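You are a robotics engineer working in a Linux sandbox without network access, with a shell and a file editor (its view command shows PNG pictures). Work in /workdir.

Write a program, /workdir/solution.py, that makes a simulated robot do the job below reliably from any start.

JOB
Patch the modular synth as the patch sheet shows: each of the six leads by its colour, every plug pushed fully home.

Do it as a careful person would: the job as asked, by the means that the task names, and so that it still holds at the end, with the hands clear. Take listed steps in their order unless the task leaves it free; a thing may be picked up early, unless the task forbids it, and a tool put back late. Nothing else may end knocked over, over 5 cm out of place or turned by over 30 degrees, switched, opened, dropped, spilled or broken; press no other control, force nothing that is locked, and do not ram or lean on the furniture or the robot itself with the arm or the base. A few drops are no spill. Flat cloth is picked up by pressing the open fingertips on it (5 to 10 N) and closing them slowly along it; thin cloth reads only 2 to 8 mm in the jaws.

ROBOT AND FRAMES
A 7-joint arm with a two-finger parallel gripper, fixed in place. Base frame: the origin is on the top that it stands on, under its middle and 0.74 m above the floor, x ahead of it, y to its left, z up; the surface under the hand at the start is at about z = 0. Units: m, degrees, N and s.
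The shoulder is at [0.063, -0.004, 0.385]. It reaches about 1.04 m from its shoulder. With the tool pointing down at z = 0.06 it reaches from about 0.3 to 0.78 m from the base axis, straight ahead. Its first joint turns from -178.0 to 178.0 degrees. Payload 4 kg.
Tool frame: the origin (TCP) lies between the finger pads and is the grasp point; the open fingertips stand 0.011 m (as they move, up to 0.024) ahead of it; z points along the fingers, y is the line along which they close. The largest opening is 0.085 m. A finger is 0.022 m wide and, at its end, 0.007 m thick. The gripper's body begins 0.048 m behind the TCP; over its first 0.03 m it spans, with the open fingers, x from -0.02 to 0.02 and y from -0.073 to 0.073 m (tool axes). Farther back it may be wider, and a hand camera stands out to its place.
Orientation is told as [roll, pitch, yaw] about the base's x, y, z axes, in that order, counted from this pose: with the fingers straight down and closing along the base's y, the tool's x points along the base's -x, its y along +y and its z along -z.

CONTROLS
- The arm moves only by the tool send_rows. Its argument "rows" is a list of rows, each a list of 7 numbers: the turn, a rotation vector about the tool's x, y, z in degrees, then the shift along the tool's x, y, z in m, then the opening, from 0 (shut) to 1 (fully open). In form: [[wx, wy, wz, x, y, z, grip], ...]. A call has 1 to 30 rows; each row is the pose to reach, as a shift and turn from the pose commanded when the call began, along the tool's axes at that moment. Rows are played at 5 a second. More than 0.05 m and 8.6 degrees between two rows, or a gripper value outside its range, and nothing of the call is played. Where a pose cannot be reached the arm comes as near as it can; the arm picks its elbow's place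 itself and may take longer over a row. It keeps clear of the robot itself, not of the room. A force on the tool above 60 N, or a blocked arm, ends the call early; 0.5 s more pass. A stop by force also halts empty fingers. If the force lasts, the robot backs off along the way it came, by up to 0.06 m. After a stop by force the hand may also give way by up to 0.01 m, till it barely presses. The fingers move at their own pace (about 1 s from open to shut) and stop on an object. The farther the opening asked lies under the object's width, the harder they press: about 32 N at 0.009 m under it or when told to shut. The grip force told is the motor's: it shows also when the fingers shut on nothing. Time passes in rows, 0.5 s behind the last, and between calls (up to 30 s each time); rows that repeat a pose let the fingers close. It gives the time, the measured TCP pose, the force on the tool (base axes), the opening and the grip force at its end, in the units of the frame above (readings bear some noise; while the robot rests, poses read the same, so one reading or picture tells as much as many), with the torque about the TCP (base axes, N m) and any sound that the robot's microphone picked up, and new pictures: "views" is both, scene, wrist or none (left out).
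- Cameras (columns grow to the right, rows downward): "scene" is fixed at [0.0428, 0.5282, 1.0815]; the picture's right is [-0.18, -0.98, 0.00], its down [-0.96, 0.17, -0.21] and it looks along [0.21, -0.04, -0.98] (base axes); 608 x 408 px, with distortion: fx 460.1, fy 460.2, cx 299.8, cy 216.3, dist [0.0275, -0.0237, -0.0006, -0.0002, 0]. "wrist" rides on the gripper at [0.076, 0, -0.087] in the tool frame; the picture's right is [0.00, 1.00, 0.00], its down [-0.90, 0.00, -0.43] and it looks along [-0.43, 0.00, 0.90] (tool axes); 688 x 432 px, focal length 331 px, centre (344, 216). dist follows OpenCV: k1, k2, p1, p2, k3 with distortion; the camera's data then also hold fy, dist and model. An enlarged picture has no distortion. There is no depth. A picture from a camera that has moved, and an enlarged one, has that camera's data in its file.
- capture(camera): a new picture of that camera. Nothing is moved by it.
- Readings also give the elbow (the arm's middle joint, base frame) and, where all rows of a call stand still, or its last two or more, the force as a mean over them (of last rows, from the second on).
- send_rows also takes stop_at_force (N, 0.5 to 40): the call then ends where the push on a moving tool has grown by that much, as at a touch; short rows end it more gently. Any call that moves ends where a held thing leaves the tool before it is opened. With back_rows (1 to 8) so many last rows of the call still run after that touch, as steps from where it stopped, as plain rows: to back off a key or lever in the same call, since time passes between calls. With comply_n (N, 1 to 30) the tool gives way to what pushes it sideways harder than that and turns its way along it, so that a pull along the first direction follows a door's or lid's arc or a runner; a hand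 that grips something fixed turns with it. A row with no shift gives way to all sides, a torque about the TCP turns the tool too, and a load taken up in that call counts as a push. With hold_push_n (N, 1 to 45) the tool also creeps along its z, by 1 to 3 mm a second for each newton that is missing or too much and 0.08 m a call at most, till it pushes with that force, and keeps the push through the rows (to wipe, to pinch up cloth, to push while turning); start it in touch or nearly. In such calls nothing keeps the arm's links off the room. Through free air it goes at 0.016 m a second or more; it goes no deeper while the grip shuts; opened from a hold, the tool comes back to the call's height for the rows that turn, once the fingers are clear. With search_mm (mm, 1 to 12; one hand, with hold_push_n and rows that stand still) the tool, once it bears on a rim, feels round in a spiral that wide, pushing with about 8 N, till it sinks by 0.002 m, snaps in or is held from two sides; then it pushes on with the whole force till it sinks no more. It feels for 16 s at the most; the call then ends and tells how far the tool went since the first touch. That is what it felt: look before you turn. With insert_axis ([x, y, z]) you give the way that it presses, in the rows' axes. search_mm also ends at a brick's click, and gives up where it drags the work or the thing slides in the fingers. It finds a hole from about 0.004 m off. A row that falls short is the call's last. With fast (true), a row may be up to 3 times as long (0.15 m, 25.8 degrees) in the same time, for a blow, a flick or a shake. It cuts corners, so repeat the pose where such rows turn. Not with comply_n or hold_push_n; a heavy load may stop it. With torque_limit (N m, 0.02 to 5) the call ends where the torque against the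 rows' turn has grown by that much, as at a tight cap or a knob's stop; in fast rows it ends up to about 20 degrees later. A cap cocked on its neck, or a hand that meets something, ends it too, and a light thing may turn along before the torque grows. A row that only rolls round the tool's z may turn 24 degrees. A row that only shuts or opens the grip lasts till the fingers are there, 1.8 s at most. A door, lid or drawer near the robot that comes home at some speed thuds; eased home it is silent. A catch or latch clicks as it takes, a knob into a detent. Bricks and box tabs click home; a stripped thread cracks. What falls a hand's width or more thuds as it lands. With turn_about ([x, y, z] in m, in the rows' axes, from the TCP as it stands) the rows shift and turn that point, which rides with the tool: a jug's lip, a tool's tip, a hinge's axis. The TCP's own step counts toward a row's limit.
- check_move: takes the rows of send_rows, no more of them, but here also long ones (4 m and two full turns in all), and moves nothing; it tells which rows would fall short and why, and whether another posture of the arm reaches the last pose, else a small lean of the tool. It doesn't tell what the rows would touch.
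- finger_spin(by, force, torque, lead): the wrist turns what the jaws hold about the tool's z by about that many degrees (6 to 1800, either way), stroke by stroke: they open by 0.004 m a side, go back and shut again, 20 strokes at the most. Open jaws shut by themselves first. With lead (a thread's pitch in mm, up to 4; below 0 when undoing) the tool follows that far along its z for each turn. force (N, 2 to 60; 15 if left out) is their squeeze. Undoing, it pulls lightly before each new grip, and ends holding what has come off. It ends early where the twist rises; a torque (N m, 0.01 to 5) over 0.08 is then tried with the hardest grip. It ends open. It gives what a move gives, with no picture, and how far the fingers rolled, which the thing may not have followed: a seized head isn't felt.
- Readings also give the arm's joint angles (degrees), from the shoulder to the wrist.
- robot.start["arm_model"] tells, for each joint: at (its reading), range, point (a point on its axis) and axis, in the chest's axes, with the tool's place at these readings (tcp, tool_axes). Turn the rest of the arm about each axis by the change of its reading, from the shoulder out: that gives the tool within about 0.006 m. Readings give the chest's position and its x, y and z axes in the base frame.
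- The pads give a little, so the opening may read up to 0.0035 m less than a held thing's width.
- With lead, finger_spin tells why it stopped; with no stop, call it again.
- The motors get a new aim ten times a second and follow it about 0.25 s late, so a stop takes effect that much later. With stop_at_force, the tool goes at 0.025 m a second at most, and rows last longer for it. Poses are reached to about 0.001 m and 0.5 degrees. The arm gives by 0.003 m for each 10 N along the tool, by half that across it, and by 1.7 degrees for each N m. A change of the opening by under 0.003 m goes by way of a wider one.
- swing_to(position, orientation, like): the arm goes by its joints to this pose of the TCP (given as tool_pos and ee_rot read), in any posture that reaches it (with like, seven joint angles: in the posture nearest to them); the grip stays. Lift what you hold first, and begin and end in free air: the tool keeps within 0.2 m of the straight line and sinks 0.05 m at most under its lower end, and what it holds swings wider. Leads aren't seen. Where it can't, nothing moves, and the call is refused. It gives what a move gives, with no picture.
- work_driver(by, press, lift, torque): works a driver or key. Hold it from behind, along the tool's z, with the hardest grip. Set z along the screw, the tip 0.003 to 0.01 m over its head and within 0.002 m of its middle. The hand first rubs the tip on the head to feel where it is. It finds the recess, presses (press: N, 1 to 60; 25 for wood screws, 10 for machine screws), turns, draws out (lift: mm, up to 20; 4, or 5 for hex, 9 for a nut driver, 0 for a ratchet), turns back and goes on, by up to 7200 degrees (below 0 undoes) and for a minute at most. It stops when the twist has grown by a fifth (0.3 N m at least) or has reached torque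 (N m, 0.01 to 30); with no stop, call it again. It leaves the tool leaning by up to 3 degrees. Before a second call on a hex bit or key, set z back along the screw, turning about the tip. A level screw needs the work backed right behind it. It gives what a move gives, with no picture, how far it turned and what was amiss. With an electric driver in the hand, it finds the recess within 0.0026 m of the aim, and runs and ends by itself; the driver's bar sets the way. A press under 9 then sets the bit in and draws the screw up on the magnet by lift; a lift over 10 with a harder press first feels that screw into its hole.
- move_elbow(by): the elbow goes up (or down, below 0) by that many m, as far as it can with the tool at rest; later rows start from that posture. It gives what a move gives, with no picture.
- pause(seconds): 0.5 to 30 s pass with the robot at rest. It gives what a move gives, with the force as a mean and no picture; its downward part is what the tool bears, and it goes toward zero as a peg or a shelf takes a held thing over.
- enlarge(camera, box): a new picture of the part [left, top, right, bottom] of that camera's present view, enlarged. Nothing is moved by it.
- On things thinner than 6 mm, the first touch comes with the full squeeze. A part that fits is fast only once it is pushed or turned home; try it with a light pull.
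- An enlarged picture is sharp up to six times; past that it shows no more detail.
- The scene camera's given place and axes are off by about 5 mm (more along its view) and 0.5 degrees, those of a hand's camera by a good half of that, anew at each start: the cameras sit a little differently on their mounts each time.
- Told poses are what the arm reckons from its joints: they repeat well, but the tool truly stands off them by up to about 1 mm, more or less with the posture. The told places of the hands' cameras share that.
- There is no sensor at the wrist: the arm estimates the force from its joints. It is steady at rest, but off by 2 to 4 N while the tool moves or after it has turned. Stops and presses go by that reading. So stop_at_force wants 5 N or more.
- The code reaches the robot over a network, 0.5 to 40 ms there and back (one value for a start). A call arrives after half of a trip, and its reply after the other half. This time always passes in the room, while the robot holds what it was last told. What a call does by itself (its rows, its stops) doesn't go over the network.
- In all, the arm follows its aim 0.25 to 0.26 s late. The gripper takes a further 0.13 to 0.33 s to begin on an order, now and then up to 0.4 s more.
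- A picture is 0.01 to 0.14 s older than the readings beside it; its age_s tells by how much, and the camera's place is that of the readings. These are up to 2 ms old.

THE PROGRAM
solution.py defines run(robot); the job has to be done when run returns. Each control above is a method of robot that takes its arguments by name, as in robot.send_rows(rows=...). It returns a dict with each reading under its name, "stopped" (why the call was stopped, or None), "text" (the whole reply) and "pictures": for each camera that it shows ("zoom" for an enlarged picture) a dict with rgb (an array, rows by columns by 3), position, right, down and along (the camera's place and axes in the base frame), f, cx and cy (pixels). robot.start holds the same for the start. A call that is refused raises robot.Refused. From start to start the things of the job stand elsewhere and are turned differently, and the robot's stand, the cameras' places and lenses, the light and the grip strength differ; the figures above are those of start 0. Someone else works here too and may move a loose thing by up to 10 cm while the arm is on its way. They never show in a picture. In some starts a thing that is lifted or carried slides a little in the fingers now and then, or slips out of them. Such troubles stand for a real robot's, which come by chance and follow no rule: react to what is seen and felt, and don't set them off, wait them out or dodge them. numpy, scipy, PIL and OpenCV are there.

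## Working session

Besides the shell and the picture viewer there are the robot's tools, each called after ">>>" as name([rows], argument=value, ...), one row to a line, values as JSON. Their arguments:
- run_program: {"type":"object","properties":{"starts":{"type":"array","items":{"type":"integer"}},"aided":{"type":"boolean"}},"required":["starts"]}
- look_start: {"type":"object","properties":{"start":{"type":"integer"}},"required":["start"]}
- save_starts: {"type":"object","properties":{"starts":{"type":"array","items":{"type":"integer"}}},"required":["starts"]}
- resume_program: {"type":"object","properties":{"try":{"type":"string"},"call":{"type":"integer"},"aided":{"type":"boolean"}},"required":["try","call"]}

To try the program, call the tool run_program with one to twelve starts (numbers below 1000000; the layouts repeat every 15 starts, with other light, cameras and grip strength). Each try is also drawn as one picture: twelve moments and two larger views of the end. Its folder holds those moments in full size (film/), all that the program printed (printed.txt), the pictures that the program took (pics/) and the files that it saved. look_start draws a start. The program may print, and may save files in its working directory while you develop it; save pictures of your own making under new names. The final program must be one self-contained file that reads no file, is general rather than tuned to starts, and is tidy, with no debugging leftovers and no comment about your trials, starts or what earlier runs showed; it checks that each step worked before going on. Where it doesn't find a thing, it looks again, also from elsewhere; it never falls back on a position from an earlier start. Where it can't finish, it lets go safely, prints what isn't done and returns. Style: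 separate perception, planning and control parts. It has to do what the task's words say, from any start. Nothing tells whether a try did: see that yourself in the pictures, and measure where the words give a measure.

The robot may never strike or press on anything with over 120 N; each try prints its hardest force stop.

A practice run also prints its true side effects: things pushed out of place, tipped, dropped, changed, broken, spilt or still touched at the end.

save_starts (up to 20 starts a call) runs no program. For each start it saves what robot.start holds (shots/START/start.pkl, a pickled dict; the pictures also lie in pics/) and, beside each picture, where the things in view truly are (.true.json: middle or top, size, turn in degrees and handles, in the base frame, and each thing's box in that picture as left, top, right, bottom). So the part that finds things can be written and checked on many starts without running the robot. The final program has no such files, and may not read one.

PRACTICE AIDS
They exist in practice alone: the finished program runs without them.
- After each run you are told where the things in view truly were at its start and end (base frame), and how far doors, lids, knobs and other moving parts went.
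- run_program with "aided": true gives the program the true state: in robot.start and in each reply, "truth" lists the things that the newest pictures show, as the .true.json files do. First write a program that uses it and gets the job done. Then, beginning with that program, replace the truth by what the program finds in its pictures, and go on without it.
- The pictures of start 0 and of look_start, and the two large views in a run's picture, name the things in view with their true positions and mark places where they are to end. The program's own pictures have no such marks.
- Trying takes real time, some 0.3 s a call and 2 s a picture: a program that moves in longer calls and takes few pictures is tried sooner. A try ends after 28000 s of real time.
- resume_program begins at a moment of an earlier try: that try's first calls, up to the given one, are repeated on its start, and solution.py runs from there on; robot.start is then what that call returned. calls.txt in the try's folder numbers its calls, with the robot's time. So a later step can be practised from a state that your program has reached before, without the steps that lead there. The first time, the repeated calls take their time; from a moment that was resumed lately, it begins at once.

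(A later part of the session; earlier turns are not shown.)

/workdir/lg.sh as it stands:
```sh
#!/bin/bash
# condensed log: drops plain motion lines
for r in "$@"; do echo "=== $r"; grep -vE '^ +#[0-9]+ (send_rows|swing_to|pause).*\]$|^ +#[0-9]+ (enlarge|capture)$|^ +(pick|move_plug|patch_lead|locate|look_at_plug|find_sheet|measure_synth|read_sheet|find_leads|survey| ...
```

```bash
cd /workdir && cat src/m_plan.py src/n_path.py src/o_transfer.py
```

```text
# ----------------------------------------------------------------------------------------------------
# Planning
# ----------------------------------------------------------------------------------------------------

class Kinematics:
    """The arm's geometry.  All methods work on batches: one posture or pose to a row."""

    WRIST_ROOM = 0.29

    def __init__(self, start):
        model = start["arm_model"]
        chest = Pose(np.array(start["chest position"]), np.array(start["chest axes"]).T)
        self.reference = np.radians(model["at"])
        self.limits = np.radians(model["range"]).T
        self.points = chest.to_base(model["point"])
        self.axes = unit(model["axis"]) @ chest.R.T
        self.tool = Pose(chest.to_base(model["tcp"]), chest.R @ np.array(model["tool_axes"]).T)
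        tcp, axes, joints, _ = (part[0] for part in self.forward(np.zeros((1, 7))))
        self.shoulder, self.stretched_axes = np.r_[joints[0, :2], joints[1, 2]], axes
        self.upper_arm, self.forearm, self.hand = np.diff([joints[1, 2], joints[3, 2], joints[5, 2], tcp[2]])

    def forward(self, q):
        """The tool's places and axes, and the joints' places and axes."""
        R, t = np.tile(np.eye(3), (len(q), 1, 1)), np.zeros((len(q), 3))
        points, axes = [], []
        for point, axis, angle in zip(self.points, self.axes, (q - self.reference).T):
            points.append(R @ point + t)
            axes.append(R @ axis)
            skew = np.cross(np.eye(3), axis)
            angle = angle[:, None, None]
            R = R @ (np.eye(3) + np.sin(angle) * skew + (1 - np.cos(angle)) * (skew @ skew))
            t = points[-1] - R @ point
        return R @ self.tool.p + t, R @ self.tool.R, np.stack(points, 1), np.stack(axes, 1)

    def pose_at(self, q):
        p, R, _, _ = self.forward(q[None])
        return Pose(p[0], R[0])

    def follow(self, q, p, R, rounds=2):
        """The postures after least joint motion to nearby poses, as the arm itself picks them."""
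        for _ in range(rounds):
            tcp, tool_axes, points, axes = self.forward(q)
            miss = np.concatenate([p - tcp, rotvec_of(R @ tool_axes.transpose(0, 2, 1))], -1)
            columns = np.concatenate([np.cross(axes, tcp[:, None] - points), axes], -1)
            square = columns.transpose(0, 2, 1) @ columns + 1e-5 * np.eye(6)
            q = q + (columns @ np.linalg.solve(square, miss[..., None]))[..., 0]
        return q

    def postures(self, p, R, swivels):
        """Postures for the poses, for each swivel of the elbow and both bends of the wrist.

        Returns those within the joints' ranges, and for each the index of its pose.
        """
        index, swivel, bend = (a.ravel() for a in np.meshgrid(np.arange(len(p)), swivels, (1, -1)))
        span = (p - self.hand * R[:, :, 2] - self.shoulder)[index]
        length = np.linalg.norm(span, axis=1)
        fold = (length ** 2 - self.upper_arm ** 2 - self.forearm ** 2) / (2 * self.upper_arm * self.forearm)
        elbow = np.arccos(np.clip(fold, -1, 1))
        across = unit(np.cross(UP, span))
        hinge = across * np.cos(swivel)[:, None] + np.cross(unit(span), across) * np.sin(swivel)[:, None]
        lift = np.arctan2(self.forearm * np.sin(elbow), self.upper_arm + self.forearm * np.cos(elbow))
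        upper = unit(span) * np.cos(lift)[:, None] + np.cross(unit(span), hinge) * np.sin(lift)[:, None]
        upper_axes = np.stack([np.cross(hinge, upper), hinge, upper], -1)
        fore_axes = upper_axes @ turn(np.outer(elbow, [0, 1, 0]))
        shoulder = self._ball_angles(upper_axes, np.where((upper[:, :2] * span[:, :2]).sum(1) < 0, -1, 1))
        wrist = self._ball_angles(fore_axes.transpose(0, 2, 1) @ R[index] @ self.stretched_axes.T, bend)
        q = np.column_stack([shoulder * [1, 1, -1], elbow, wrist * [-1, 1, -1]])
        keep = (self.leeway(q) > 0) & (np.abs(fold) < 0.97)
        if not keep.any():
            return q[keep], index[keep]
        return self.follow(q[keep], p[index[keep]], R[index[keep]]), index[keep]

    @staticmethod
    def _ball_angles(R, sign):
        """Turns about z, y and z that make up R, the middle one with the given sign."""
        return np.column_stack([np.arctan2(sign * R[:, 1, 2], sign * R[:, 0, 2]),
                                sign * np.arccos(np.clip(R[:, 2, 2], -1, 1)),
                                np.arctan2(sign * R[:, 2, 1], -sign * R[:, 2, 0])])

    def uncramped(self, pose, pivot):
        """The pose, turned about a point as little as it takes to keep the wrist away from the shoulder."""
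        to_wrist, to_shoulder = pose.p - self.hand * pose.R[:, 2] - pivot, self.shoulder - pivot
        a, b = np.linalg.norm([to_wrist, to_shoulder], axis=1)
        wanted, now = np.arccos(np.clip([(a ** 2 + b ** 2 - self.WRIST_ROOM ** 2) / 2, to_wrist @ to_shoulder] / (a * b), -1, 1))
        away = turn(max(wanted - now, 0) * unit(np.cross(to_shoulder, to_wrist)))
        return Pose(pivot + away @ (pose.p - pivot), away @ pose.R)

    def leeway(self, q):
        """How far the joints keep from the ends of their ranges and from a stretched elbow."""
        ends = np.minimum(q - self.limits[0], self.limits[1] - q).min(-1) - 2 * DEG
        return np.minimum(ends, q[..., 3] - 15 * DEG)


def hand_balls(opening):
    """Balls (x, y, z, radius in the tool frame) that enclose the hand, with more margin farther back."""
    pad = opening / 2 / MM
    balls = []
    for a, b in itertools.product((-1, 1), repeat=2):
        balls += [(a * 8, b * (pad + 3.5), 20.5, 3.5)]
        balls += [(a * 4, b * (pad + 7), z, 7.5) for z in (11, 1, -9)]
        balls += [(a * 7, b * (pad + 8), z, 10) for z in (-21, -33)]
        balls += [(a * 11, b * (pad + 8), z, 11) for z in (-48, -63, -78)]
        balls += [(a * 6, b * (pad + 27), -28, 11), (a * 6, b * (pad + 39), -48, 11), (a * 6, b * 59, -70, 13)]
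        balls += [(-52, b * 11, -108 + a * 13, 12)]
    balls += [(0, y, -85, 27) for y in (-20, 20)]
    balls += [(83, 0, -108, 24), (55, 0, -125, 15)]
    balls += [(60, y, -164, 29) for y in (-25, 25)]
    balls += [(0, 0, z, 46) for z in (-130, -165, -200, -235, -270)]
    return np.array(balls) * MM


class Room:
    """What the arm must keep clear of: a floor, boxes (frame, low, high) and rods (end, end, radius)."""

    UNSURVEYED_HEIGHT, CLUTTER_HEIGHT, LOOP_HEIGHT, CRUISE_HEIGHT = 0.33, 22 * MM, 0.11, 0.21

    def __init__(self, kinematics):
        self.kinematics = kinematics
        self.floor = self.UNSURVEYED_HEIGHT
        self.boxes = {"stand": (Pose(np.zeros(3), np.eye(3)), (-0.11, -0.16, -1.0), (0.138, 0.24, 0.103))}
        self.rods = {"mast": (np.array([-0.05, 0.17, 0.1]), np.array([-0.05, 0.17, 1.2]), 0.04)}

    def gap(self, points):
        """The distance from each point to the nearest thing."""
        gap = points[..., 2] - self.floor
        for frame, low, high in self.boxes.values():
            local = frame.to_local(points)
            out = np.maximum(np.subtract(low, local), local - high)
            gap = np.minimum(gap, np.linalg.norm(np.maximum(out, 0), axis=-1) + np.minimum(out.max(-1), 0))
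        for a, b, radius in self.rods.values():
            gap = np.minimum(gap, segment_gap(points, a, b) - radius)
        return gap

    def hand_gap(self, p, R, opening):
        balls = hand_balls(opening)
        return (self.gap(p[:, None] + balls[:, :3] @ R.transpose(0, 2, 1)) - balls[:, 3]).min(1)

    def arm_gap(self, q):
        """The gap that the links keep from the room, and the hand from the robot's own column and upper arm."""
        p, R, joints, _ = self.kinematics.forward(q)
        shoulder, elbow, wrist = joints[:, 1:2], joints[:, 3:4], joints[:, 5:6]
        share = np.linspace(0, 1, 6)[:, None]
        links = np.concatenate([elbow + share * (wrist - elbow), elbow + 0.75 * share * (shoulder - elbow)], 1)
        balls = hand_balls(0.0)[::2]
        hand = p[:, None] + balls[:, :3] @ R.transpose(0, 2, 1)
        own = np.minimum(segment_gap(hand, shoulder * [1, 1, 0], shoulder), segment_gap(hand, shoulder, elbow))
        return np.minimum(self.gap(links).min(1) - 0.06, (own - balls[:, 3]).min(1) - 0.07)

    def allows(self, q, opening, margin=0.0):
        p, R, _, _ = self.kinematics.forward(q)
        return (self.kinematics.leeway(q) > 0) & (self.arm_gap(q) > 0) & (self.hand_gap(p, R, opening) > margin)

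    def add_synth(self, synth):
        (left, right), (front, back) = PANEL_U, PANEL_V
        self.boxes["panel"] = (synth, (left, front - 2 * MM, -1.0), (right, back + 2 * MM, 0.0))
        for name, u in (("left cheek", left - CHEEK_WIDTH), ("right cheek", right)):
            self.boxes[name] = (synth, (u, front - 4 * MM, -1.0), (u + CHEEK_WIDTH, back + 4 * MM, CHEEK_HEIGHT))
        low, high = (left - TRAY_RIM, front - TRAY_RIM), (right + TRAY_RIM, back + TRAY_RIM)
        self.boxes["tray"] = (synth, (*low, -1.0), (*high, TRAY_HEIGHT - PANEL_HEIGHT))
        reach = KNOB_RADIUS + 1 * MM
        self.boxes["knobs"] = (synth, (left, KNOB_V - reach, 0.0), (right, KNOB_V + reach, KNOB_HEIGHT + 1 * MM))
        self.boxes["far end"] = (synth, (right + 45 * MM, -0.3, -1.0), (1.0, 0.5, 25 * MM))

    def add_sheet(self, sheet):
        low, high = np.array([(-1.0, -2.7, -4.0), (COLUMNS, 5.4, 0.0)]) * sheet.pitch
        self.boxes["sheet"] = (sheet.frame, low - 12 * MM, high + 12 * MM)

    def add_plug(self, name, plug):
        self.rods[name] = (plug.face, plug.tail, BODY_RADIUS)

    def with_floor(self, floor):
        room = copy.copy(self)
        room.floor = floor
        return room

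    def with_loops(self):
        """The room with the space over the panel shut off, where the leads stand in loops."""
        room = copy.copy(self)
        if "panel" in self.boxes:
            synth, low, high = self.boxes["panel"]
            room.boxes = dict(self.boxes, loops=(synth, np.subtract(low, 40 * MM), np.add(high, (40 * MM, 0, self.LOOP_HEIGHT))))
        return room


SWIVELS = np.array([-50, -35, -20, -10, 0, 10, 20, 35, 50]) * DEG


def posture_cost(kinematics, q, current):
    """Prefers short swings, a raised elbow and joints well inside their ranges."""
    cramp = np.maximum(0, 1 - kinematics.leeway(q) / (15 * DEG))
    return np.abs(q - current).max(1) + 0.2 * distance(q, current) + 0.4 * q[:, 2] ** 2 + cramp ** 2


def plan_view(room, current, camera, target, wanted, opening, apart_from, lengthwise):
    """A posture in which the hand camera sees `target` from about `wanted` (a vector from the target).

    `camera` is the camera's frame on the tool.  The line of sight differs well from those in `apart_from`,
    and the picture's long side runs about along `lengthwise` if that is given.
    """
    lines = [unit(wanted)] + [heading(a * DEG, e * DEG) for e in (80, 68, 55, 42) for a in range(0, 360, 30)]
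    lines = np.array([line for line in lines if line @ unit(wanted) > np.cos(40 * DEG)
                      and all(line @ unit(other) < np.cos(22 * DEG) for other in apart_from)]).reshape(-1, 3)
    which, roll, scale = (a.ravel() for a in np.meshgrid(np.arange(len(lines)), np.arange(0, 360, 20) * DEG, (1, 1.25)))
    sight = -lines[which]
    right = unit(np.cross(sight, heading(roll)))
    aim = camera.R @ unit([0, -0.25, 1])
    on_tool = np.column_stack([camera.R[:, 0], np.cross(aim, camera.R[:, 0]), aim])
    R = np.stack([right, np.cross(sight, right), sight], -1) @ on_tool.T
    p = target - sight * (scale * np.linalg.norm(wanted))[:, None] - R @ camera.p
    q, index = room.kinematics.postures(p, R, SWIVELS[2:-2:2])
    off_line = np.arccos(np.clip(-sight[index] @ unit(wanted), -1, 1))
    cost = posture_cost(room.kinematics, q, current) + 3 * off_line + 3 * scale[index]
    if lengthwise is not None:
        cost += 12 * (1 - np.abs(right[index] @ lengthwise))
    return first_allowed(room, q[np.argsort(cost)], opening, 25 * MM)


def first_allowed(room, postures, opening, margin):
    for k in range(0, len(postures), 100):
        batch = postures[k:k + 100]
        allowed = room.allows(batch, opening, margin)
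        if allowed.any():
            return batch[np.argmax(allowed)]
    return None


def plan_swing(room, start, goal, opening):
    """Postures to pass, the goal last, such that straight moves of the joints between them are free; else None."""
    kinematics = room.kinematics
    ends = kinematics.forward(np.array([start, goal]))
    hand_margin = min(25 * MM, room.hand_gap(ends[0], ends[1], opening).min() - 5 * MM)
    arm_margin = min(0.0, room.arm_gap(start[None])[0] - 1 * MM)

    def postures(a, b):
        return np.linspace(a, b, 3 + int(np.abs(b - a).max() / (3 * DEG)))

    def free(a, b):
        p, R, _, _ = kinematics.forward(postures(a, b))
        return room.hand_gap(p, R, opening).min() > hand_margin and room.arm_gap(postures(a, b)).min() > arm_margin

    def nearly_straight(a, b):
        p = kinematics.forward(postures(a, b))[0]
        if segment_gap(p, p[0], p[-1]).max() < 0.17 and p[:, 2].min() > min(p[0, 2], p[-1, 2]) - 0.04:
            return [b]
        return nearly_straight(a, (a + b) / 2) + nearly_straight((a + b) / 2, b)

    detours = [[]]
    for rise, unfold, shares in itertools.product((10, 20, 35, 50), (0.0, 0.7), ((0.5,), (0.2, 0.8), (0.0, 0.5, 1.0))):
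        lift = rise * DEG * np.array([0, -1, 0, -unfold, 0, 0, 0])
        detours.append([start + share * (goal - start) + lift for share in shares])
    scatter = np.random.default_rng(0).normal(size=(300, 7)) * np.linspace(15, 60, 300)[:, None] * DEG
    for detour in detours + [[(start + goal) / 2 + offset] for offset in scatter]:
        route = [start, *detour, goal]
        if (kinematics.leeway(np.array(route[1:])) > 0).all() and all(map(free, route, route[1:])):
            return [q for a, b in zip(route, route[1:]) for q in nearly_straight(a, b)]
    return None


def path_rows(waypoints, step, turn_step, blend):
    """Poses along straight lines through the waypoints, the first left out, at most a step apart.

    Starts, stops and corners are smoothed by two running means over `blend` poses.
    """
    lengths = [max(distance(a.p, b.p) / step, a.angle_to(b) / turn_step, 1e-6) for a, b in zip(waypoints, waypoints[1:])]
    marks = np.r_[0, np.cumsum(lengths)]
    places = np.interp(np.linspace(0, marks[-1], int(np.ceil(marks[-1])) + 1), marks, np.arange(len(marks)))
    places = np.pad(np.minimum(places, len(lengths) - 1e-9), 2 * blend - 2, "edge")
    line = [waypoints[int(place)].toward(waypoints[int(place) + 1], place % 1) for place in places]
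    weights = np.convolve(np.ones(blend), np.ones(blend)) / blend ** 2
    windows = [line[k:k + len(weights)] for k in range(1, len(line) - len(weights) + 1)]
    return [Pose(weights @ [pose.p for pose in window],
                 Rotation.from_matrix([pose.R for pose in window]).mean(weights).as_matrix()) for window in windows]


def grip_for(slant):
    """A plug in the tool frame, held with the given angle between its axis and the fingers.

    The pads reach down to the plug's underside and leave its front face free.
    """
    axis, above = np.array([np.sin(slant), 0, np.cos(slant)]), np.array([np.cos(slant), 0, -np.sin(slant)])
    corners = PAD_CORNER * np.array([[1, 1, 1], [-1, 1, 1]])
    free = np.interp(slant / DEG, (30, 60, 80, 120), (5 * MM, 3.5 * MM, 1 * MM, 3 * MM))
    return Plug((corners[1] @ axis + free) * axis + ((corners @ above).min() + BODY_RADIUS) * above, axis)


def slant_of(held):
    return np.arctan2(held.axis[0], held.axis[2])


def holding(held, plug, side):
    """The tool pose that puts the held plug in the place of `plug`, with the jaws closing along `side`."""
    under = unit(np.cross(held.axis, JAW_AXIS))
    on_tool = np.column_stack([held.axis, np.cross(under, held.axis), under])
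    axes = np.column_stack([plug.axis, side, np.cross(plug.axis, side)]) @ on_tool.T
    return Pose(plug.face - axes @ held.face, axes)


def carrying(held, face, lean, dip=90 * DEG):
    """The tool pose that holds a plug at `face`, its pin dipping from the azimuth `lean`."""
    return holding(held, Plug(face, heading(lean, -dip)), heading(lean - 90 * DEG))


def backed_off(pose, by):
    return pose.shifted(-by * pose.R[:, 2])


def sampled(waypoints, steps=3):
    """Places and axes along straight lines through the waypoints."""
    p, R = np.array([pose.p for pose in waypoints]), np.array([pose.R for pose in waypoints])
    leg, share = np.repeat(np.arange(len(p) - 1), steps), np.tile(np.arange(1, steps + 1) / steps, len(p) - 1)[:, None]
    turns = rotvec_of(R[:-1].transpose(0, 2, 1) @ R[1:])
    return np.vstack([p[:1], p[leg] + share * (p[leg + 1] - p[leg])]), np.vstack([R[:1], R[leg] @ turn(share * turns[leg])])


def shortfall(value, wanted):
    return np.maximum(0, 1 - value / wanted) ** 2


class Grasp:
    """A way to pick a plug up, with the hand turned by `skew` from the plug's heading.

    The closing jaws straighten a skewed plug.
    """

    PIVOT, MOST_ASKEW = 16 * MM, 52 * DEG

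    def __init__(self, room, plug, slant, skew):
        side = heading(azimuth_of(plug.axis) + skew - 90 * DEG)
        axis = unit(plug.axis - (plug.axis @ side) * side)
        self.slant, self.skew, self.askew = slant, skew, abs(np.arcsin(plug.axis @ side))
        self.held = grip_for(slant)
        self.opening = PICK_OPENING + 0.25 * MM * self.askew / DEG
        self.pose = holding(self.held, Plug(plug.point(-self.PIVOT) + self.PIVOT * axis, axis), side)
        self.over = self.pose.shifted(20 * MM * np.cross(side, axis))
        hover = backed_off(self.pose, 70 * MM).shifted(15 * MM * UP)
        hover = room.kinematics.uncramped(hover, plug.middle)
        self.lookouts = [hover.shifted(way * 35 * MM * hover.R[:, 1]) for way in (-1, 1)]
        entry = self.lookouts[0].shifted(max(room.CRUISE_HEIGHT - hover.p[2], 0) * UP)
        self.entry = room.kinematics.uncramped(entry, entry.p)

    def gap(self, room):
        way = [self.entry, *self.lookouts, self.over, self.pose.toward(self.over, 0.2)]
        return room.hand_gap(*sampled(way), self.opening).min()


@dataclass
class Transfer:
    """How a plug is picked up, from which posture, and which way the hand leans at the end."""
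    cost: float
    grasp: Grasp
    lean: float
    posture: np.ndarray


def strain_along(room, q, p, R):
    """The cost of following each path from each posture; it is infinite where the arm cannot."""
    kinematics = room.kinematics
    leeway, gap, jerk = np.full(len(q), np.inf), np.full(len(q), np.inf), np.zeros(len(q))
    for k in range(p.shape[1]):
        before, q = q, kinematics.follow(q, p[:, k], R[:, k])
        leeway, gap = np.minimum(leeway, kinematics.leeway(q)), np.minimum(gap, room.arm_gap(q))
        jerk = np.maximum(jerk, np.abs(q - before).max(1))
    cost = 1.5 * shortfall(leeway, 12 * DEG) + 2 * shortfall(gap, 30 * MM) + jerk + 0.3 * q[:, 2] ** 2
    return np.where((leeway > 0) & (gap > 0) & (jerk < 70 * DEG), cost, np.inf)


def plan_transfer(room, current, plug, delivery, swing=True):
    """The best way to pick a plug up such that the delivery can follow without letting go; else None.

    Without `swing` the arm goes on from its current posture.
    """
    low_room = room.with_floor(min(room.floor, plug.middle[2] - 12 * MM, delivery.place[2] - 12 * MM))
    best = None
    for slant in delivery.SLANTS:
        slant_cost = delivery.SLANT_COST * abs(slant - delivery.SLANTS[0])
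        if best and best.cost < slant_cost + 1.5:
            break
        leans = delivery.leans(low_room, grip_for(slant))
        options = []
        for skew in np.arange(-170, 181, 10) * DEG:
            grasp = Grasp(room, plug, slant, skew)
            if grasp.askew < Grasp.MOST_ASKEW and grasp.gap(low_room) > 0:
                cost = slant_cost + 4 * grasp.askew ** 2 + 0.5 * abs(skew)
                options += [Transfer(cost + lean_cost, grasp, lean, None) for lean, lean_cost in leans]
        options.sort(key=lambda option: option.cost)
        for k in range(0, min(len(options), 96), 16):
            if not best or options[k].cost + 0.5 < best.cost:
                found = best_of(options[k:k + 16], room, low_room, current, delivery, swing)
                best = found if found and (not best or found.cost < best.cost) else best
    return best


def best_of(options, room, low_room, current, delivery, swing):
    """The cheapest of the transfers that the arm can follow, completed with its posture and strain; else None."""
    kinematics = room.kinematics
    lead_in = [] if swing else [kinematics.pose_at(current)]
    paths, free = [], []
    for option in options:
        grasp = option.grasp
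        route = [grasp.over] + delivery.route(kinematics, grasp.held, grasp.over, option.lean)
        if low_room.hand_gap(*sampled(route), 2 * BODY_RADIUS).min() > 0:
            free.append(option)
            paths.append(sampled((lead_in or [grasp.entry, *grasp.lookouts]) + [grasp.pose] + route[1:]))
    if not free:
        return None
    p, R = map(np.array, zip(*paths))
    q, index = kinematics.postures(p[:, 0], R[:, 0], SWIVELS) if swing else (np.tile(current, (len(p), 1)), np.arange(len(p)))
    if not len(q):
        return None
    cost = (np.array([option.cost for option in free])[index] + strain_along(room, q, p[index], R[index])
            + 0.15 * posture_cost(kinematics, q, current))
    k = np.argmin(cost)
    return Transfer(cost[k], free[index[k]].grasp, free[index[k]].lean, q[k]) if np.isfinite(cost[k]) else None


def plan_lean(room, current, held, delivery):
    """The best way for the hand to lean at the end, now that it holds the plug as `held`; else None."""
    start = room.kinematics.pose_at(current)
    low_room = room.with_floor(min(room.floor, delivery.place[2] - 12 * MM))
    leans = delivery.leans(low_room, grip_for(slant_of(held)))
    if not leans:
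        return None
    p, R = map(np.array, zip(*[sampled([start] + delivery.route(room.kinematics, held, start, lean)) for lean, _ in leans]))
    costs = strain_along(room, np.tile(current, (len(p), 1)), p, R) + [cost for _, cost in leans]
    return leans[np.argmin(costs)][0] if np.isfinite(costs.min()) else None


class Delivery:
    """Carries a plug to `place`, where the hand had best lean toward the azimuth `facing`.

    The lead's other plug is either seated at the point `anchor`, or hangs free and touches down at `landing`.
    """

    OVER_LOOPS = 75 * MM
    HANGING = 0.205  # how far the free plug's tip hangs under the held plug
    OVERHANG = 45 * MM  # and how far behind it

    def __init__(self, synth, place, facing, anchor, landing):
        self.synth, self.place, self.facing, self.anchor, self.landing = synth, place, facing, anchor, landing

    def route(self, kinematics, held, start, lean):
        """The tool's poses from `start` to just over the place."""
        plug, ending = held.carried_by(start), self.ending(held, lean)
        if self.anchor is not None:
            lift = max(self.synth.p[2] + 0.6 * self.OVER_LOOPS - plug.face[2], 0)
            lifted = start.shifted(lift * UP + 0.1 * (self.anchor - plug.face) * [1, 1, 0])
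            poses = [lifted.toward(ending[0], share) for share in (0, 0.25, 0.5, 0.75)]
        else:
            height, dip = self.synth.p[2] + self.OVER_LOOPS + self.HANGING, 90 * DEG - slant_of(held)
            over_landing = self.landing + self.OVERHANG * heading(self.facing - 15 * DEG)
            lifted = Pose(start.p, start.R @ turn(-max(0, 0.75 * dip + np.arcsin(plug.axis[2])) * JAW_AXIS))
            lifted = lifted.shifted((height - held.carried_by(lifted).face[2]) * UP - 0.1 * plug.axis * [1, 1, 0])
            high = carrying(held, np.r_[over_landing[:2], height], self.facing, dip)
            touch = carrying(held, over_landing + self.HANGING * UP, self.facing, dip)
            poses = [start.toward(lifted, 0.5), lifted, lifted.toward(high, 0.5), high, touch]
        return [kinematics.uncramped(pose, pose.to_base(held.face)) for pose in poses + ending[:1]] + ending[1:]


class Insertion(Delivery):
    """Carries a plug to a jack, upright.  A free other plug is laid out to the left, pointing left."""

    SLANTS, SLANT_COST = np.array([30, 34, 38, 43, 48, 54, 60]) * DEG, 8
    HOVER = PIN_LENGTH + 6 * MM
    STRETCH, LANE = 0.25, 22 * MM  # how far to the left of the jack and behind it the free plug comes down

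    def __init__(self, synth, jack, anchor):
        u, v, _ = jack_place(jack) + [-self.STRETCH, self.LANE, 0]
        landing = synth.to_base([u, v, 0.0 if u > PANEL_U[0] - 80 * MM else TRAY_HEIGHT - PANEL_HEIGHT])
        facing = azimuth_of(synth.R[:, 1]) + (-30 if anchor is None else 45) * DEG
        super().__init__(synth, synth.to_base(jack_place(jack)), facing, anchor, landing)
        self.jack = jack

    def leans(self, room, held):
        """The ways that the hand can lean at the jack, each with its cost."""
        offsets = np.arange(-165, 181, 15) * DEG
        poses = [carrying(held, self.place + 3 * MM * UP, self.facing + offset) for offset in offsets]
        gaps = room.hand_gap(np.array([q.p for q in poses]), np.array([q.R for q in poses]), RELEASE_OPENING)
        costs = offsets ** 2 + 3 * shortfall(gaps, 6 * MM)
        return [(self.facing + offsets[k], costs[k]) for k in np.argsort(costs) if gaps[k] > 0][:8]

    def ending(self, held, lean):
        """A lead that trails is drawn in low behind the jack's row, so that its cable stays stretched."""
        trailing = [(-50 * MM, self.LANE, 30 * MM), (-5 * MM, self.LANE, self.HOVER), (0, 0, self.HOVER)]
        offsets = trailing if self.anchor is None else [(0, 0, self.OVER_LOOPS), (0, 0, self.HOVER)]
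        return [carrying(held, self.place + self.synth.R @ offset, lean) for offset in offsets]


class Placement(Delivery):
    """Lays a plug down anew, about as `plug`, when it cannot be picked up at a slant fit for plugging."""

    SLANTS, SLANT_COST = np.array([80, 70, 90, 60, 100, 50, 110, 40, 120, 30]) * DEG, 2

    def __init__(self, synth, plug, anchor):
        landing = plug.point(-CABLE_LENGTH - SLEEVE_END) - BODY_RADIUS * UP
        super().__init__(synth, plug.face, azimuth_of(plug.axis), anchor, landing)

    def leans(self, room, held):
        """The headings that the plug may get, each with its cost."""
        return [(self.facing + offset, offset ** 2) for offset in np.array([0, -25, 25, -50]) * DEG]

    def ending(self, held, lean):
        over = np.r_[self.place[:2], self.synth.p[2] + 0.6 * self.OVER_LOOPS]
        return [carrying(held, face, lean, 0.0) for face in (over, self.place + 4 * MM * UP)]


def jack_order(jacks):
    """The order in which a lead's jacks are taken.

    The free plug is laid out to the left of the first one.  It should stay on or at the panel, or else get
    as far from the synth's side as it can.
    """
    left, right = sorted(jacks, key=lambda jack: jack[1])
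    return [right, left] if jack_place(right)[0] > 0.1 else [left, right]
```

```bash
cd /workdir && cat dev/log.py dev/e7.py dev/lib.py dev/t_hand.py dev/mont.py; wc -w dev/hand.set; ls runs; ls runs/015_start0 | head -30
```

```text
np.set_printoptions(precision=4,suppress=True,linewidth=200)
_LOG=open('log.txt','a'); _J=[None]
def L(*a): print(*a,file=_LOG,flush=True)
def _S(): return _J[0].synth if _J[0] is not None and _J[0].synth is not None else Pose(np.zeros(3),np.eye(3))
def _mm(p): return '('+' '.join(f'{x*1000:.1f}' for x in p)+')'
def _f(x):
    S=_S()
    if isinstance(x,Plug):
        if np.linalg.norm(x.face)<0.07: return f"Held[c{_mm(x.point(-.009))} pitch{np.arctan2(x.axis[0],x.axis[2])/DEG:.1f} yaw{np.arcsin(x.axis[1])/DEG:.1f} s{x.score:.2f}]"
        l=x.seen_from(S); return f"Plug[c{_mm(l.point(-.009))} az{azimuth_of(l.axis)/DEG%360:.0f} dip{-np.arcsin(l.axis[2])/DEG:.0f} s{x.score:.2f}]"
    if isinstance(x,Transfer): return f"Transfer[c{x.cost:.1f} slant{x.grasp.slant/DEG:.0f} skew{x.grasp.skew/DEG:.0f} lean{(x.lean-azimuth_of(S.R[:,0]))/DEG%360:.0f} {np.degrees(x.posture).round().astype(int)}]"
    if isinstance(x,Pose): return f"Pose[{x.p} {azimuth_of(x.R[:,0])/DEG:.1f}]"
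    if isinstance(x,Sheet): return f"Sheet[{x.frame.p} {x.pitch:.4f} {x.patch}]"
    if isinstance(x,(list,tuple)): return '['+', '.join(map(_f,x[:4]))+']'
    if isinstance(x,float): return f'{x:.4f}'
    if isinstance(x,(str,int,np.ndarray,type(None),np.bool_,set)): return str(x)
    return type(x).__name__
def _truth(T,colour):
    S=_S(); tool=_J[0].arm.pose
    for t in T:
        if colour and t['name']==colour+' patch plug':
            c=tool.to_local(t['centre']); dip=90-t.get('tilt',0); extra=''
            if np.linalg.norm(c)<0.06:
                A=[heading((t['yaw']+90+k)*DEG,-dip*DEG)@tool.R for k in (0,180)]
                extra=f"tool c{_mm(c)} "+' | '.join(f"pitch{np.arctan2(a[0],a[2])/DEG:.1f} yaw{np.arcsin(a[1])/DEG:.1f}" for a in A if a[0]>-0.2)
            elif dip>85 and abs(S.to_local(t['centre'])[2]-0.009)<0.002 and 'locate' not in _STACK: continue
            L(f"        true {colour} c{_mm(S.to_local(t['centre']))} az{(t['yaw']+90-azimuth_of(S.R[:,0])/DEG)%180:.0f}|{(t['yaw']+90-azimuth_of(S.R[:,0])/DEG)%180+180:.0f} dip{dip}",extra)
class Logged:
    def __init__(s,r):
        s._r=r; s.start=r.start; s.Refused=r.Refused; s.n=0; s.truth=r.start.get('truth'); s.colour=None; s.last=r.start
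    def __getattr__(s,name):
        f=getattr(s._r,name)
        def g(**kw):
            import pickle
            try: r=f(**kw)
            except s.Refused as e:
                L('   REFUSED',name,e); raise
            s.n+=1
            if 'tool_pos' in r:
                s.last=r
                extra=[l for l in r['text'].split('\n') if not l.startswith(('clock','tool_pos','ee_rot','contact_f','mean f','moment','gripper_w','grip_f','joint','elbow','chest'))]
                L(f"      #{s.n} {name}{len(kw['rows']) if 'rows' in kw else ''} t={r['clock']} p={_mm(_S().to_local(r['tool_pos']))} F={r['contact_force']} w={r['gripper_width']} q={[round(x) for x in r['joint angles']]}",*extra)
            else: L(f"      #{s.n} {name}")
            if r.get('pictures'):
                k,pic=next(iter(r['pictures'].items())); j=_J[0]
                cv2.imwrite(f'v{s.n:03d}.png',np.asarray(pic['rgb'])[...,::-1])
                pickle.dump(dict(pic={a:b for a,b in pic.items() if a!='rgb'},kind=k,truth=r.get('truth'),colour=s.colour,tool=(j.arm.pose.p,j.arm.pose.R),width=j.arm.width,mount=j.arm.mount,synth=(_S().p,_S().R),stack=list(_STACK),seated=set(j.seated),held=_HELD[0]),open(f'v{s.n:03d}.pkl','wb'))
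                if r.get('truth'): s.truth=r['truth']; _truth(r['truth'],s.colour)
            return r
        return g
_STACK=[]; _HELD=[None]
def _wrap(f,name):
    def g(*a,**k):
        import time
        t=time.process_time(); _STACK.append(name)
        for x in a:
            if isinstance(x,str) and x in HUES and _J[0]: _J[0].robot.colour=x
            if name=='look_at_grip' and isinstance(x,Plug): _HELD[0]=(x.face,x.axis)
        try: r=f(*a,**k)
        except Setback as e:
            L(' '*len(_STACK)+name,'SETBACK',e); raise
        finally: _STACK.pop()
        L(' '*len(_STACK),name,*[_f(x) for x in a if isinstance(x,(str,tuple))],'->',_f((r-azimuth_of(_S().R[:,0]))/DEG%360 if name=='plan_lean' and r is not None else r),f'{time.process_time()-t:.1f}s')
        return r
    return g
for _n in ('plan_transfer','fit_synth','read_sheet','plan_lean'):
    if _n in globals(): globals()[_n]=_wrap(globals()[_n],_n)
for _n,_v in list(vars(Patcher).items()):
    if callable(_v) and not isinstance(_v,staticmethod) and _n not in ('__init__','go_to','views_of','rise','move'): setattr(Patcher,_n,_wrap(_v,_n))
_init=Patcher.__init__
def _i(s,robot):
    _init(s,Logged(robot)); _J[0]=s
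Patcher.__init__=_i

def save_state(j,name,**extra):
    import pickle
    def enc(x):
        if isinstance(x,Pose): return ('Pose',x.p,x.R)
        if isinstance(x,Plug): return ('Plug',x.face,x.axis,x.score)
        if isinstance(x,dict): return {k:enc(v) for k,v in x.items()}
        if isinstance(x,tuple): return ('tuple',*map(enc,x))
        if isinstance(x,list): return list(map(enc,x))
        return x
    d={k:enc(v) for k,v in vars(j).items() if k not in('robot','arm','kinematics','room')}
    pickle.dump(dict(j=d,room=enc(dict(floor=j.room.floor,boxes=j.room.boxes,rods=j.room.rods)),arm=enc(dict(aim=j.arm.aim,opening=j.arm.opening,mount=j.arm.mount)),reading=j.arm.reading,start=j.robot.start,n=j.robot.n,extra=enc(extra)),open(f'state_{name}.pkl','wb'))
    L('SAVED',name,'call',j.robot.n)
def load_state(robot,path):
    import pickle
    def dec(x):
        if isinstance(x,tuple): return Pose(*x[1:]) if x[0]=='Pose' else Plug(*x[1:]) if x[0]=='Plug' else tuple(map(dec,x[1:]))
        if isinstance(x,dict): return {k:dec(v) for k,v in x.items()}
        if isinstance(x,list): return list(map(dec,x))
        return x
    d=pickle.load(open(path,'rb'))
    class R:
        start=d['start']; Refused=robot.Refused
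        def __getattr__(s,n): return getattr(robot,n)
    j=Patcher(R()); vars(j).update(dec(d['j'])); vars(j.room).update(dec(d['room'])); vars(j.arm).update(dec(d['arm'])); j.arm.reading=d['reading']; j.robot.n=d['n']
    return j,dec(d['extra'])
def run(robot):
    j=Patcher(robot); j.survey()
    for c in ('orange','purple','blue','red','green','yellow'):
        save_state(j,c)
        j.MOST_TRIES=4
        j.patch_lead(c)
        j.robot.colour=None
        j.views_of(j.synth.to_base([0.15,0.02,0.03]),[0.3*unit(UP-0.5*j.synth.R[:,0])])
        if not set(j.patch[c])<=j.seated: break
import glob,json,pickle,time,sys,os
for f in sorted(glob.glob('/workdir/src/[a-y]_*.py')): exec(compile(open(f).read(),f,'exec'))
np.set_printoptions(precision=4,suppress=True,linewidth=170)
from mont import mont
def load(f):
    c=json.load(open(f[:-4]+'.json')); c['rgb']=cv2.imread(f)[...,::-1].copy(); return c
def bgr(v): return np.ascontiguousarray((v.rgb[...,::-1]*255).astype(np.uint8))
def poly(im,v,P,col=(0,255,0),closed=False): cv2.polylines(im,[(v.project(np.array(P,float))*16).clip(-1e6,1e6).astype(np.int32)],closed,col,1,cv2.LINE_AA,4)
CAMERA=Pose(np.array([0.0757,0,-0.0873]),Rotation.from_matrix(np.array([[0,1,0],[-.9032,0,-.4293],[-.4293,0,.9032]]).T).as_matrix())
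def wview(f,mount=np.zeros(6),w=0.02):
    v=View(load(f),np.array(mount)); R=v.told.R@CAMERA.R.T; v.tool=Pose(v.told.p-R@CAMERA.p,R)
    if w is not None: v.mask_fingers(v.tool,w)
    return v
def drawplug(im,v,p,col=(255,0,255)):
    side=unit(np.cross(p.axis,p.face-v.camera.p))
    pts=[(14,0),(0,0),(0,5.5),(-23,5.5),(-25,3.5),(-32,2.7),(-32,-2.7),(-25,-3.5),(-23,-5.5),(0,-5.5),(0,0)]
    poly(im,v,[p.point(a*MM)+side*r*MM for a,r in pts],col)
def lview(f,mount=None):
    d=pickle.load(open(f[:-4]+'.pkl','rb')); p=dict(d['pic'],rgb=cv2.imread(f[:-4]+'.png')[...,::-1].copy())
    v=View(p,d['mount'] if mount is None else mount); v.mask_fingers(Pose(*d['tool']),d['width']); v.d=d; v.S=Pose(*d['synth']); return v
def true_plugs(v,colour):
    out=[]
    for t in v.d['truth'] or []:
        if t['name']==colour+' patch plug':
            az,dip=(t['yaw']+90)*DEG,(90-t.get('tilt',0))*DEG
            out.append([Plug(np.array(t['centre'])+0.009*a,a) for a in (heading(az,-dip),-heading(az,-dip))])
    return out
from lib import *
from multiprocessing import Pool
cv2.setNumThreads(1)
PITCH={'015_start1/v167':40,'015_start1/v170':40,'015_start1/v174':40,'015_start1/v179':40,'015_start1/v183':80,'015_start1/v189':80,'012_start0/v110':55,'012_start0/v112':55,'011_start0/v105':38,'011_start0/v107':38,'014_start0/v103':68,'014_start0/v105':68}
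def one(f):
    v=lview(f); c=v.d['colour']; tool=Pose(*v.d['tool']); name=f[8:-4]
    g=(Plug(*v.d['held']) if v.d.get('held') and os.environ.get('PRIOR') else grip_for(30*DEG)).carried_by(tool)
    t0=time.time(); q=PlugFinder([v],c).in_hand(g.seen_from(tool),tool).carried_by(tool); dt0=time.time()-t0
    def py(p):
        l=p.seen_from(tool); return np.array([np.arctan2(l.axis[0],l.axis[2]),np.arcsin(l.axis[1])])/DEG
    T=[]
    for t in v.d['truth'] or []:
        if t['name']==c+' patch plug' and distance(t['centre'],g.middle)<.015:
            for k in (0,180):
                for sg in (1,-1):
                    a=sg*heading((t['yaw']+90+k)*DEG,-(90-t.get('tilt',0))*DEG); T.append(Plug(np.array(t['centre'])+.009*a,a))
    e=np.full(2,np.nan)
    if T: e=py(q)-py(min(T,key=lambda p:distance(p.axis,q.axis)))
    elif name in PITCH: e=np.array([py(q)[0]-PITCH[name],0])
    im=bgr(v); P=v.project(outline_points(HELD_OUTLINE,q.face[None],q.axis[None],v.camera.p)[0][0])
    c0=v.project(q.point(-.009)).astype(int); K=1.5; im=cv2.resize(cv2.getRectSubPix(im,(100,340),tuple(map(float,c0))),None,fx=K,fy=K,interpolation=cv2.INTER_CUBIC)
    for x in P: cv2.circle(im,tuple(((x-c0+[50,170])*K-.5).round().astype(int).tolist()),1,(0,255,0) if c!='green' else (255,0,255),-1)
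    cv2.putText(im,name.replace('_start','s'),(2,505),0,0.5,(255,255,255),1)
    return f"{name} {c} {py(q).round(1)} s{q.score:.2f} {dt0:.1f}s err {e.round(1)}",im,e,q.score
if __name__=='__main__':
    fs=[]
    for r in sys.argv[1:]:
        if ':' in r: fs+=[f"../runs/{r.split(':')[0]}/v{int(k):03d}.pkl" for k in r.split(':')[1].split(',')]
        else: fs+=[f for f in sorted(glob.glob(f'../runs/{r}/v*.pkl')) if 'look_at_grip' in pickle.load(open(f,'rb'))['stack']]
    R=Pool(2).map(one,fs); E=np.array([r[2] for r in R])
    print(len(R),'rms',np.sqrt(np.nanmean(E**2,0)),'median',np.nanmedian(np.abs(E),0),'mean',np.nanmean(E,0),'scores',np.percentile([r[3] for r in R],[0,10,50,100]))
    if not os.environ.get('ALL'): R.sort(key=lambda r:-np.nan_to_num(np.linalg.norm(r[2]*[1,1.5])))
    for r in R[:int(os.environ.get('N',8))]: print(r[0])
    ims=[r[1] for r in R][:int(os.environ.get('N',12))]; n=min(12,len(ims)); ims+=[ims[0]*0]*(-len(ims)%n)
    cv2.imwrite('../tmp/m.png',np.vstack([np.hstack(ims[k:k+n]) for k in range(0,len(ims),n)]))
import sys,cv2,numpy as np,glob,os
def mont(files,out,cols=3,scale=1.0,label=True):
    ims=[]
    for f in files:
        im=cv2.imread(f) if isinstance(f,str) else f
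        h,w=int(432*scale),int(688*scale)
        k=min(h/im.shape[0],w/im.shape[1])
        im=cv2.resize(im,None,fx=k,fy=k,interpolation=cv2.INTER_AREA)[:h,:w]
        c=np.zeros((h,w,3),np.uint8); c[:im.shape[0],:im.shape[1]]=im
        if label and isinstance(f,str): cv2.putText(c,os.path.basename(f)[:-4],(4,14),0,0.5,(255,0,255),1)
        ims.append(c)
    while len(ims)%cols: ims.append(np.zeros_like(ims[0]))
    cv2.imwrite(out,np.vstack([np.hstack(ims[j:j+cols]) for j in range(0,len(ims),cols)]))
if __name__=='__main__':
    mont(sys.argv[3:],'/workdir/tmp/m.png',int(sys.argv[1]),float(sys.argv[2]))
9 dev/hand.set
002_start0
003_start0
004_start2
006_start19
006_start66
006_start7
006_start9
007_start0
008_start0
009_start0
010_start0
011_start0
011_start1
011_start2
012_start0
013_start0
014_start0
014_start1
015_start0
015_start1
calls.txt
film
film.png
log.txt
pics
printed.txt
solution.py
state_blue.pkl
state_green.pkl
state_orange.pkl
state_purple.pkl
state_red.pkl
state_yellow.pkl
v004.pkl
v004.png
v007.pkl
v007.png
v010.pkl
v010.png
v013.pkl
v013.png
v017.pkl
v017.png
v021.pkl
v021.png
v024.pkl
v024.png
v029.pkl
v029.png
v032.pkl
```

View /workdir/start0/pics/000_scene.png

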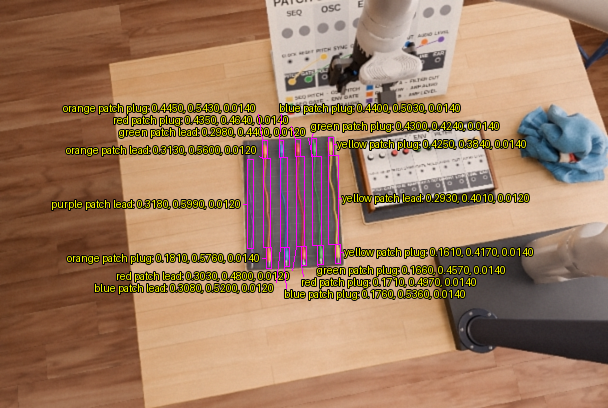

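```bash
cd /workdir && cat dev/hand.set; ls runs/015_start0/film; W=140 ./lg.sh 015_start0 | grep -vE 'true|plugs_in' | sed -n 1,110p
```

```text
011_start0 011_start1 012_start0 009_start0:26,29 008_start0:26,29 010_start0:27,40,66 014_start0:28,31,53,55,72,75,103,105 015_start0 015_start1
00_0s.png
01_26s.png
02_66s.png
03_95s.png
04_123s.png
05_159s.png
06_231s.png
07_296s.png
08_387s.png
09_479s.png
10_662s.png
11_741s.png
=== 015_start0
 find_synth -> Pose[[0.2804 0.3028 0.056 ] -92.0]
 fit_synth -> [Pose[[0.2726 0.3017 0.0568] -90.4], [-0.0016  0.0008  0.0002 -0.0008  0.0014  0.0006]]
SAVED orange call 24
 plan_transfer -> Transfer[c1.1 slant30 skew0 lean60 [ 77  67 -22  65 -98 -86  49]]
 plan_transfer -> Transfer[c0.5 slant30 skew0 lean60 [ 76  75 -19  79 -94 -79  28]]
 look_at_grip orange -> [Held[c(-2.0 -1.1 26.8) pitch29.6 yaw-0.0 s0.35], View]
 plan_lean -> 60.0000
 look_at_grip orange -> [Held[c(-2.4 -1.2 25.8) pitch30.8 yaw0.7 s0.34], View]
 #45 send_rows10 t=79.8 p=(231.5 54.5 28.9) w=0.0106 : [0.0012, 0.0006, -0.0062] heard: snap stopped in row 10: it sank and bears again, or 
 insert orange -> -0.0006
 plan_transfer -> Transfer[c4.3 slant30 skew40 lean135 [-61  72 -51 135 -20  27 130]]
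 plan_transfer -> Transfer[c3.8 slant30 skew40 lean135 [-60  85 -48 130 -17  12 134]]
 look_at_grip orange -> [Held[c(-0.6 0.5 29.4) pitch30.3 yaw10.8 s0.39], View]
 plan_lean -> None
 pick SETBACK the orange plug sits badly in the jaws
 move_plug SETBACK the orange plug sits badly in the jaws
 plan_transfer -> Transfer[c4.1 slant30 skew40 lean135 [-59  70 -53 135 -18  27 128]]
 plan_transfer -> Transfer[c3.1 slant30 skew40 lean135 [-58  83 -49 130 -14  12 132]]
 look_at_grip orange -> [Held[c(0.2 1.7 30.7) pitch31.1 yaw14.3 s0.41], View]
 plan_lean -> 135.0000
 look_at_grip orange -> [Held[c(-0.6 3.0 30.9) pitch27.4 yaw8.7 s0.30], View]
 #102 send_rows10 t=176.7 p=(185.1 12.0 34.5) w=0.011 : [0.0015, 0.0008, -0.0072] heard: snap stopped in row 10: it sank and bears again, or
 insert orange -> -0.0013
SAVED purple call 107
 plan_transfer -> Transfer[c1.0 slant30 skew0 lean60 [  82   71  -11   52   72   82 -122]]
 plan_transfer -> Transfer[c0.5 slant30 skew0 lean60 [  84   76   -6   68   74   72 -143]]
 look_at_grip purple -> [Held[c(-1.9 -1.1 26.5) pitch31.4 yaw0.4 s0.34], View]
 plan_lean -> 60.0000
 look_at_grip purple -> [Held[c(-2.4 -1.3 25.8) pitch31.2 yaw0.7 s0.36], View]
 #126 send_rows8 t=220.9 p=(260.6 53.4 41.9) w=0.0106 stopped in row 8: the force on the tool changed by as much as was asked; the commanded
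 look_at_grip purple -> [Held[c(-2.7 -0.7 26.0) pitch28.6 yaw-2.5 s0.34], View]
 miss (1.3 0.2 0.0) ball (-1.4 -0.2 0.1) mouth (-1.3 1.8 0.0)
 #132 send_rows10 t=230.9 p=(257.9 54.3 29.0) w=0.0106 : [0.0011, -0.0013, -0.0073] heard: snap stopped in row 10: it sank and bears again, 
 insert purple -> -0.0009
 plan_transfer -> Transfer[c2.0 slant30 skew30 lean135 [-46  56 -66 133  13  29  90]]
 plan_transfer -> Transfer[c1.2 slant30 skew20 lean135 [-35  65 -57 121  17  28  91]]
 look_at_grip purple -> [Held[c(-0.9 -0.1 28.0) pitch31.6 yaw8.0 s0.27], View]
 plan_lean -> 135.0000
 look_at_grip purple -> [Held[c(-1.2 0.4 28.3) pitch29.4 yaw5.8 s0.36], View]
 #162 send_rows10 t=280.8 p=(128.0 13.3 31.4) w=0.011 : [0.0011, 0.0028, -0.0076] heard: snap stopped in row 10: it sank and bears again, or
 insert purple -> -0.0007
SAVED blue call 167
 plan_transfer -> Transfer[c1.7 slant30 skew0 lean105 [  80   61  -11   76   74   77 -136]]
 plan_transfer -> Transfer[c1.2 slant30 skew0 lean105 [  83   70   -6   88   79   68 -157]]
 look_at_grip blue -> [Held[c(-2.3 -1.1 26.8) pitch31.3 yaw1.0 s0.38], View]
 plan_lean -> 105.0000
 look_at_grip blue -> [Held[c(-3.2 -0.6 25.9) pitch29.2 yaw0.5 s0.39], View]
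 #186 send_rows8 t=323.6 p=(192.1 55.6 42.4) w=0.0106 stopped in row 8: the force on the tool changed by as much as was asked; the commanded
 look_at_grip blue -> [Held[c(-3.3 -0.6 25.9) pitch28.4 yaw-0.4 s0.33], View]
 miss (0.9 1.3 0.0) ball (-1.0 -0.1 0.3) mouth (-2.4 0.7 0.0)
 #192 send_rows10 t=344.5 p=(190.1 54.5 30.9) w=0.0106 : [0.0006, -0.0002, -0.0057] heard: snap stopped in row 10: it sank and bears again, 
 insert blue -> 0.0008
 plan_transfer -> Transfer[c2.8 slant30 skew20 lean135 [-27  51 -26 136 121 -43 -17]]
 plan_transfer -> Transfer[c2.1 slant30 skew30 lean135 [-29  66 -28 130 106 -32   1]]
 look_at_grip blue -> [Held[c(-1.4 -0.6 28.9) pitch25.6 yaw3.1 s0.33], View]
 plan_lean -> 135.0000
 look_at_grip blue -> [Held[c(-1.6 -0.1 27.6) pitch27.9 yaw1.9 s0.39], View]
 #221 send_rows8 t=391.4 p=(102.7 11.0 46.1) w=0.0106 stopped in row 7: the force on the tool changed by as much as was asked; the commanded
 look_at_grip blue -> [Held[c(-1.5 -0.4 27.4) pitch29.0 yaw3.6 s0.40], View]
 miss (2.5 1.8 0.0) ball (0.2 1.0 1.4) mouth (-2.7 -0.4 0.0)
 #227 send_rows10 t=401.4 p=(100.1 12.5 31.7) w=0.0106 : [0.0014, 0.0004, -0.0065] heard: snap stopped in row 10: it sank and bears again, o
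 insert blue -> -0.0000
SAVED red call 232
 plan_transfer -> Transfer[c1.7 slant30 skew0 lean105 [  80   58  -12   85 -105  -76   38]]
 plan_transfer -> Transfer[c1.2 slant30 skew0 lean105 [ 81  69  -9  96 -97 -70  15]]
 look_at_grip red -> [Held[c(-1.8 -1.4 27.5) pitch30.9 yaw-0.2 s0.39], View]
 plan_lean -> 105.0000
 look_at_grip red -> [Held[c(-2.4 -1.0 26.1) pitch32.1 yaw0.6 s0.39], View]
 #252 send_rows8 t=444.2 p=(165.0 55.7 43.1) w=0.0106 stopped in row 8: the force on the tool changed by as much as was asked; the commanded
 look_at_grip red -> [Held[c(-2.6 -1.3 26.0) pitch31.2 yaw0.6 s0.40], View]
 miss (2.3 1.7 0.0) ball (0.4 0.6 1.1) mouth (-2.1 0.0 0.0)
 #258 send_rows10 t=454.5 p=(162.7 56.8 28.4) w=0.0106 : [0.0016, 0.0006, -0.007] heard: snap stopped in row 10: it sank and bears again, or
 insert red -> -0.0005
 plan_transfer -> Transfer[c0.9 slant30 skew10 lean135 [ 25  23 -25 131 -22  19  77]]
 plan_transfer -> Transfer[c0.3 slant30 skew0 lean135 [ 22  39 -23 123 -17  13  81]]
 look_at_grip red -> [Held[c(-1.3 -0.7 27.0) pitch41.3 yaw-0.2 s0.52], View]
 plan_lean -> 135.0000
 look_at_grip red -> [Held[c(-1.4 -0.5 27.4) pitch39.2 yaw-0.3 s0.42], View]
 #286 send_rows10 t=502.7 p=(70.5 11.9 26.8) w=0.0106 : [-0.0001, 0.0001, -0.0059] heard: snap stopped in row 10: it sank and bears again, o
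 insert red -> -0.0024
SAVED green call 291
 plan_transfer -> Transfer[c1.0 slant30 skew0 lean75 [  79   54  -12   95 -104  -74   33]]
 plan_transfer -> Transfer[c0.5 slant30 skew0 lean75 [ 81  67  -9 105 -95 -67   9]]
 look_at_grip green -> [Held[c(-2.1 -1.1 28.1) pitch28.7 yaw0.8 s0.37], View]
 plan_lean -> 75.0000
 look_at_grip green -> [Held[c(-2.7 -0.4 27.0) pitch29.0 yaw-2.0 s0.37], View]
 #311 send_rows8 t=545.0 p=(115.9 55.3 43.9) w=0.0106 stopped in row 7: the force on the tool changed by as much as was asked; the commanded
 look_at_grip green -> [Held[c(-2.7 -0.6 27.0) pitch28.7 yaw0.3 s0.34], View]
 miss (3.2 1.1 0.0) ball (0.8 -0.1 0.4) mouth (-1.9 0.7 0.0)
 #316 send_rows8 t=550.9 p=(114.5 53.9 42.9) w=0.0106 stopped in row 8: the force on the tool changed by as much as was asked; the commanded
 look_at_grip green -> [Held[c(-2.9 -1.2 27.0) pitch27.3 yaw1.3 s0.37], View]
 miss (0.2 1.4 0.0) ball (-2.5 -1.2 -0.6) mouth (-1.9 0.7 0.0)
 #321 send_rows7 t=556.7 p=(114.9 51.2 44.5) w=0.0106 stopped in row 7: the force on the tool changed by as much as was asked; the commanded
 look_at_grip green -> [Held[c(-2.7 -1.1 26.8) pitch29.0 yaw1.3 s0.35], View]
 miss (-0.1 -1.6 0.0) ball (-2.4 -2.2 0.7) mouth (-1.9 0.7 0.0)
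 #327 send_rows10 t=566.5 p=(115.9 55.4 29.8) w=0.0106 : [0.0013, -0.0006, -0.0068] heard: snap stopped in row 10: it sank and bears again, 
 insert green -> -0.0007
 plan_transfer -> Transfer[c1.1 slant30 skew10 lean135 [ 11  30 -41 132 -16   6  66]]
 plan_transfer -> Transfer[c0.3 slant30 skew0 lean135 [ 11  47 -34 124  -8   0  71]]
 look_at_grip green -> [Held[c(-2.2 -0.5 27.4) pitch29.2 yaw1.4 s0.40], View]
 plan_lean -> 135.0000
 look_at_grip green -> [Held[c(-2.2 -0.1 27.1) pitch30.0 yaw-0.2 s0.31], View]
 #356 send_rows8 t=611.9 p=(17.0 11.2 43.9) w=0.0106 stopped in row 8: the force on the tool changed by as much as was asked; the commanded 
 look_at_grip green -> [Held[c(-2.3 -0.3 27.1) pitch29.5 yaw1.3 s0.35], View]
 miss (1.6 1.3 0.0) ball (0.5 0.1 0.3) mouth (-2.6 0.3 0.0)
 #362 send_rows10 t=621.5 p=(16.1 11.4 29.8) w=0.0106 : [0.0008, 0.0002, -0.0065] heard: snap stopped in row 10: it sank and bears again, or
 insert green -> -0.0013
SAVED yellow call 367
 plan_transfer -> Transfer[c1.9 slant30 skew-10 lean105 [  79   57  -12   90 -111  -80   31]]
```

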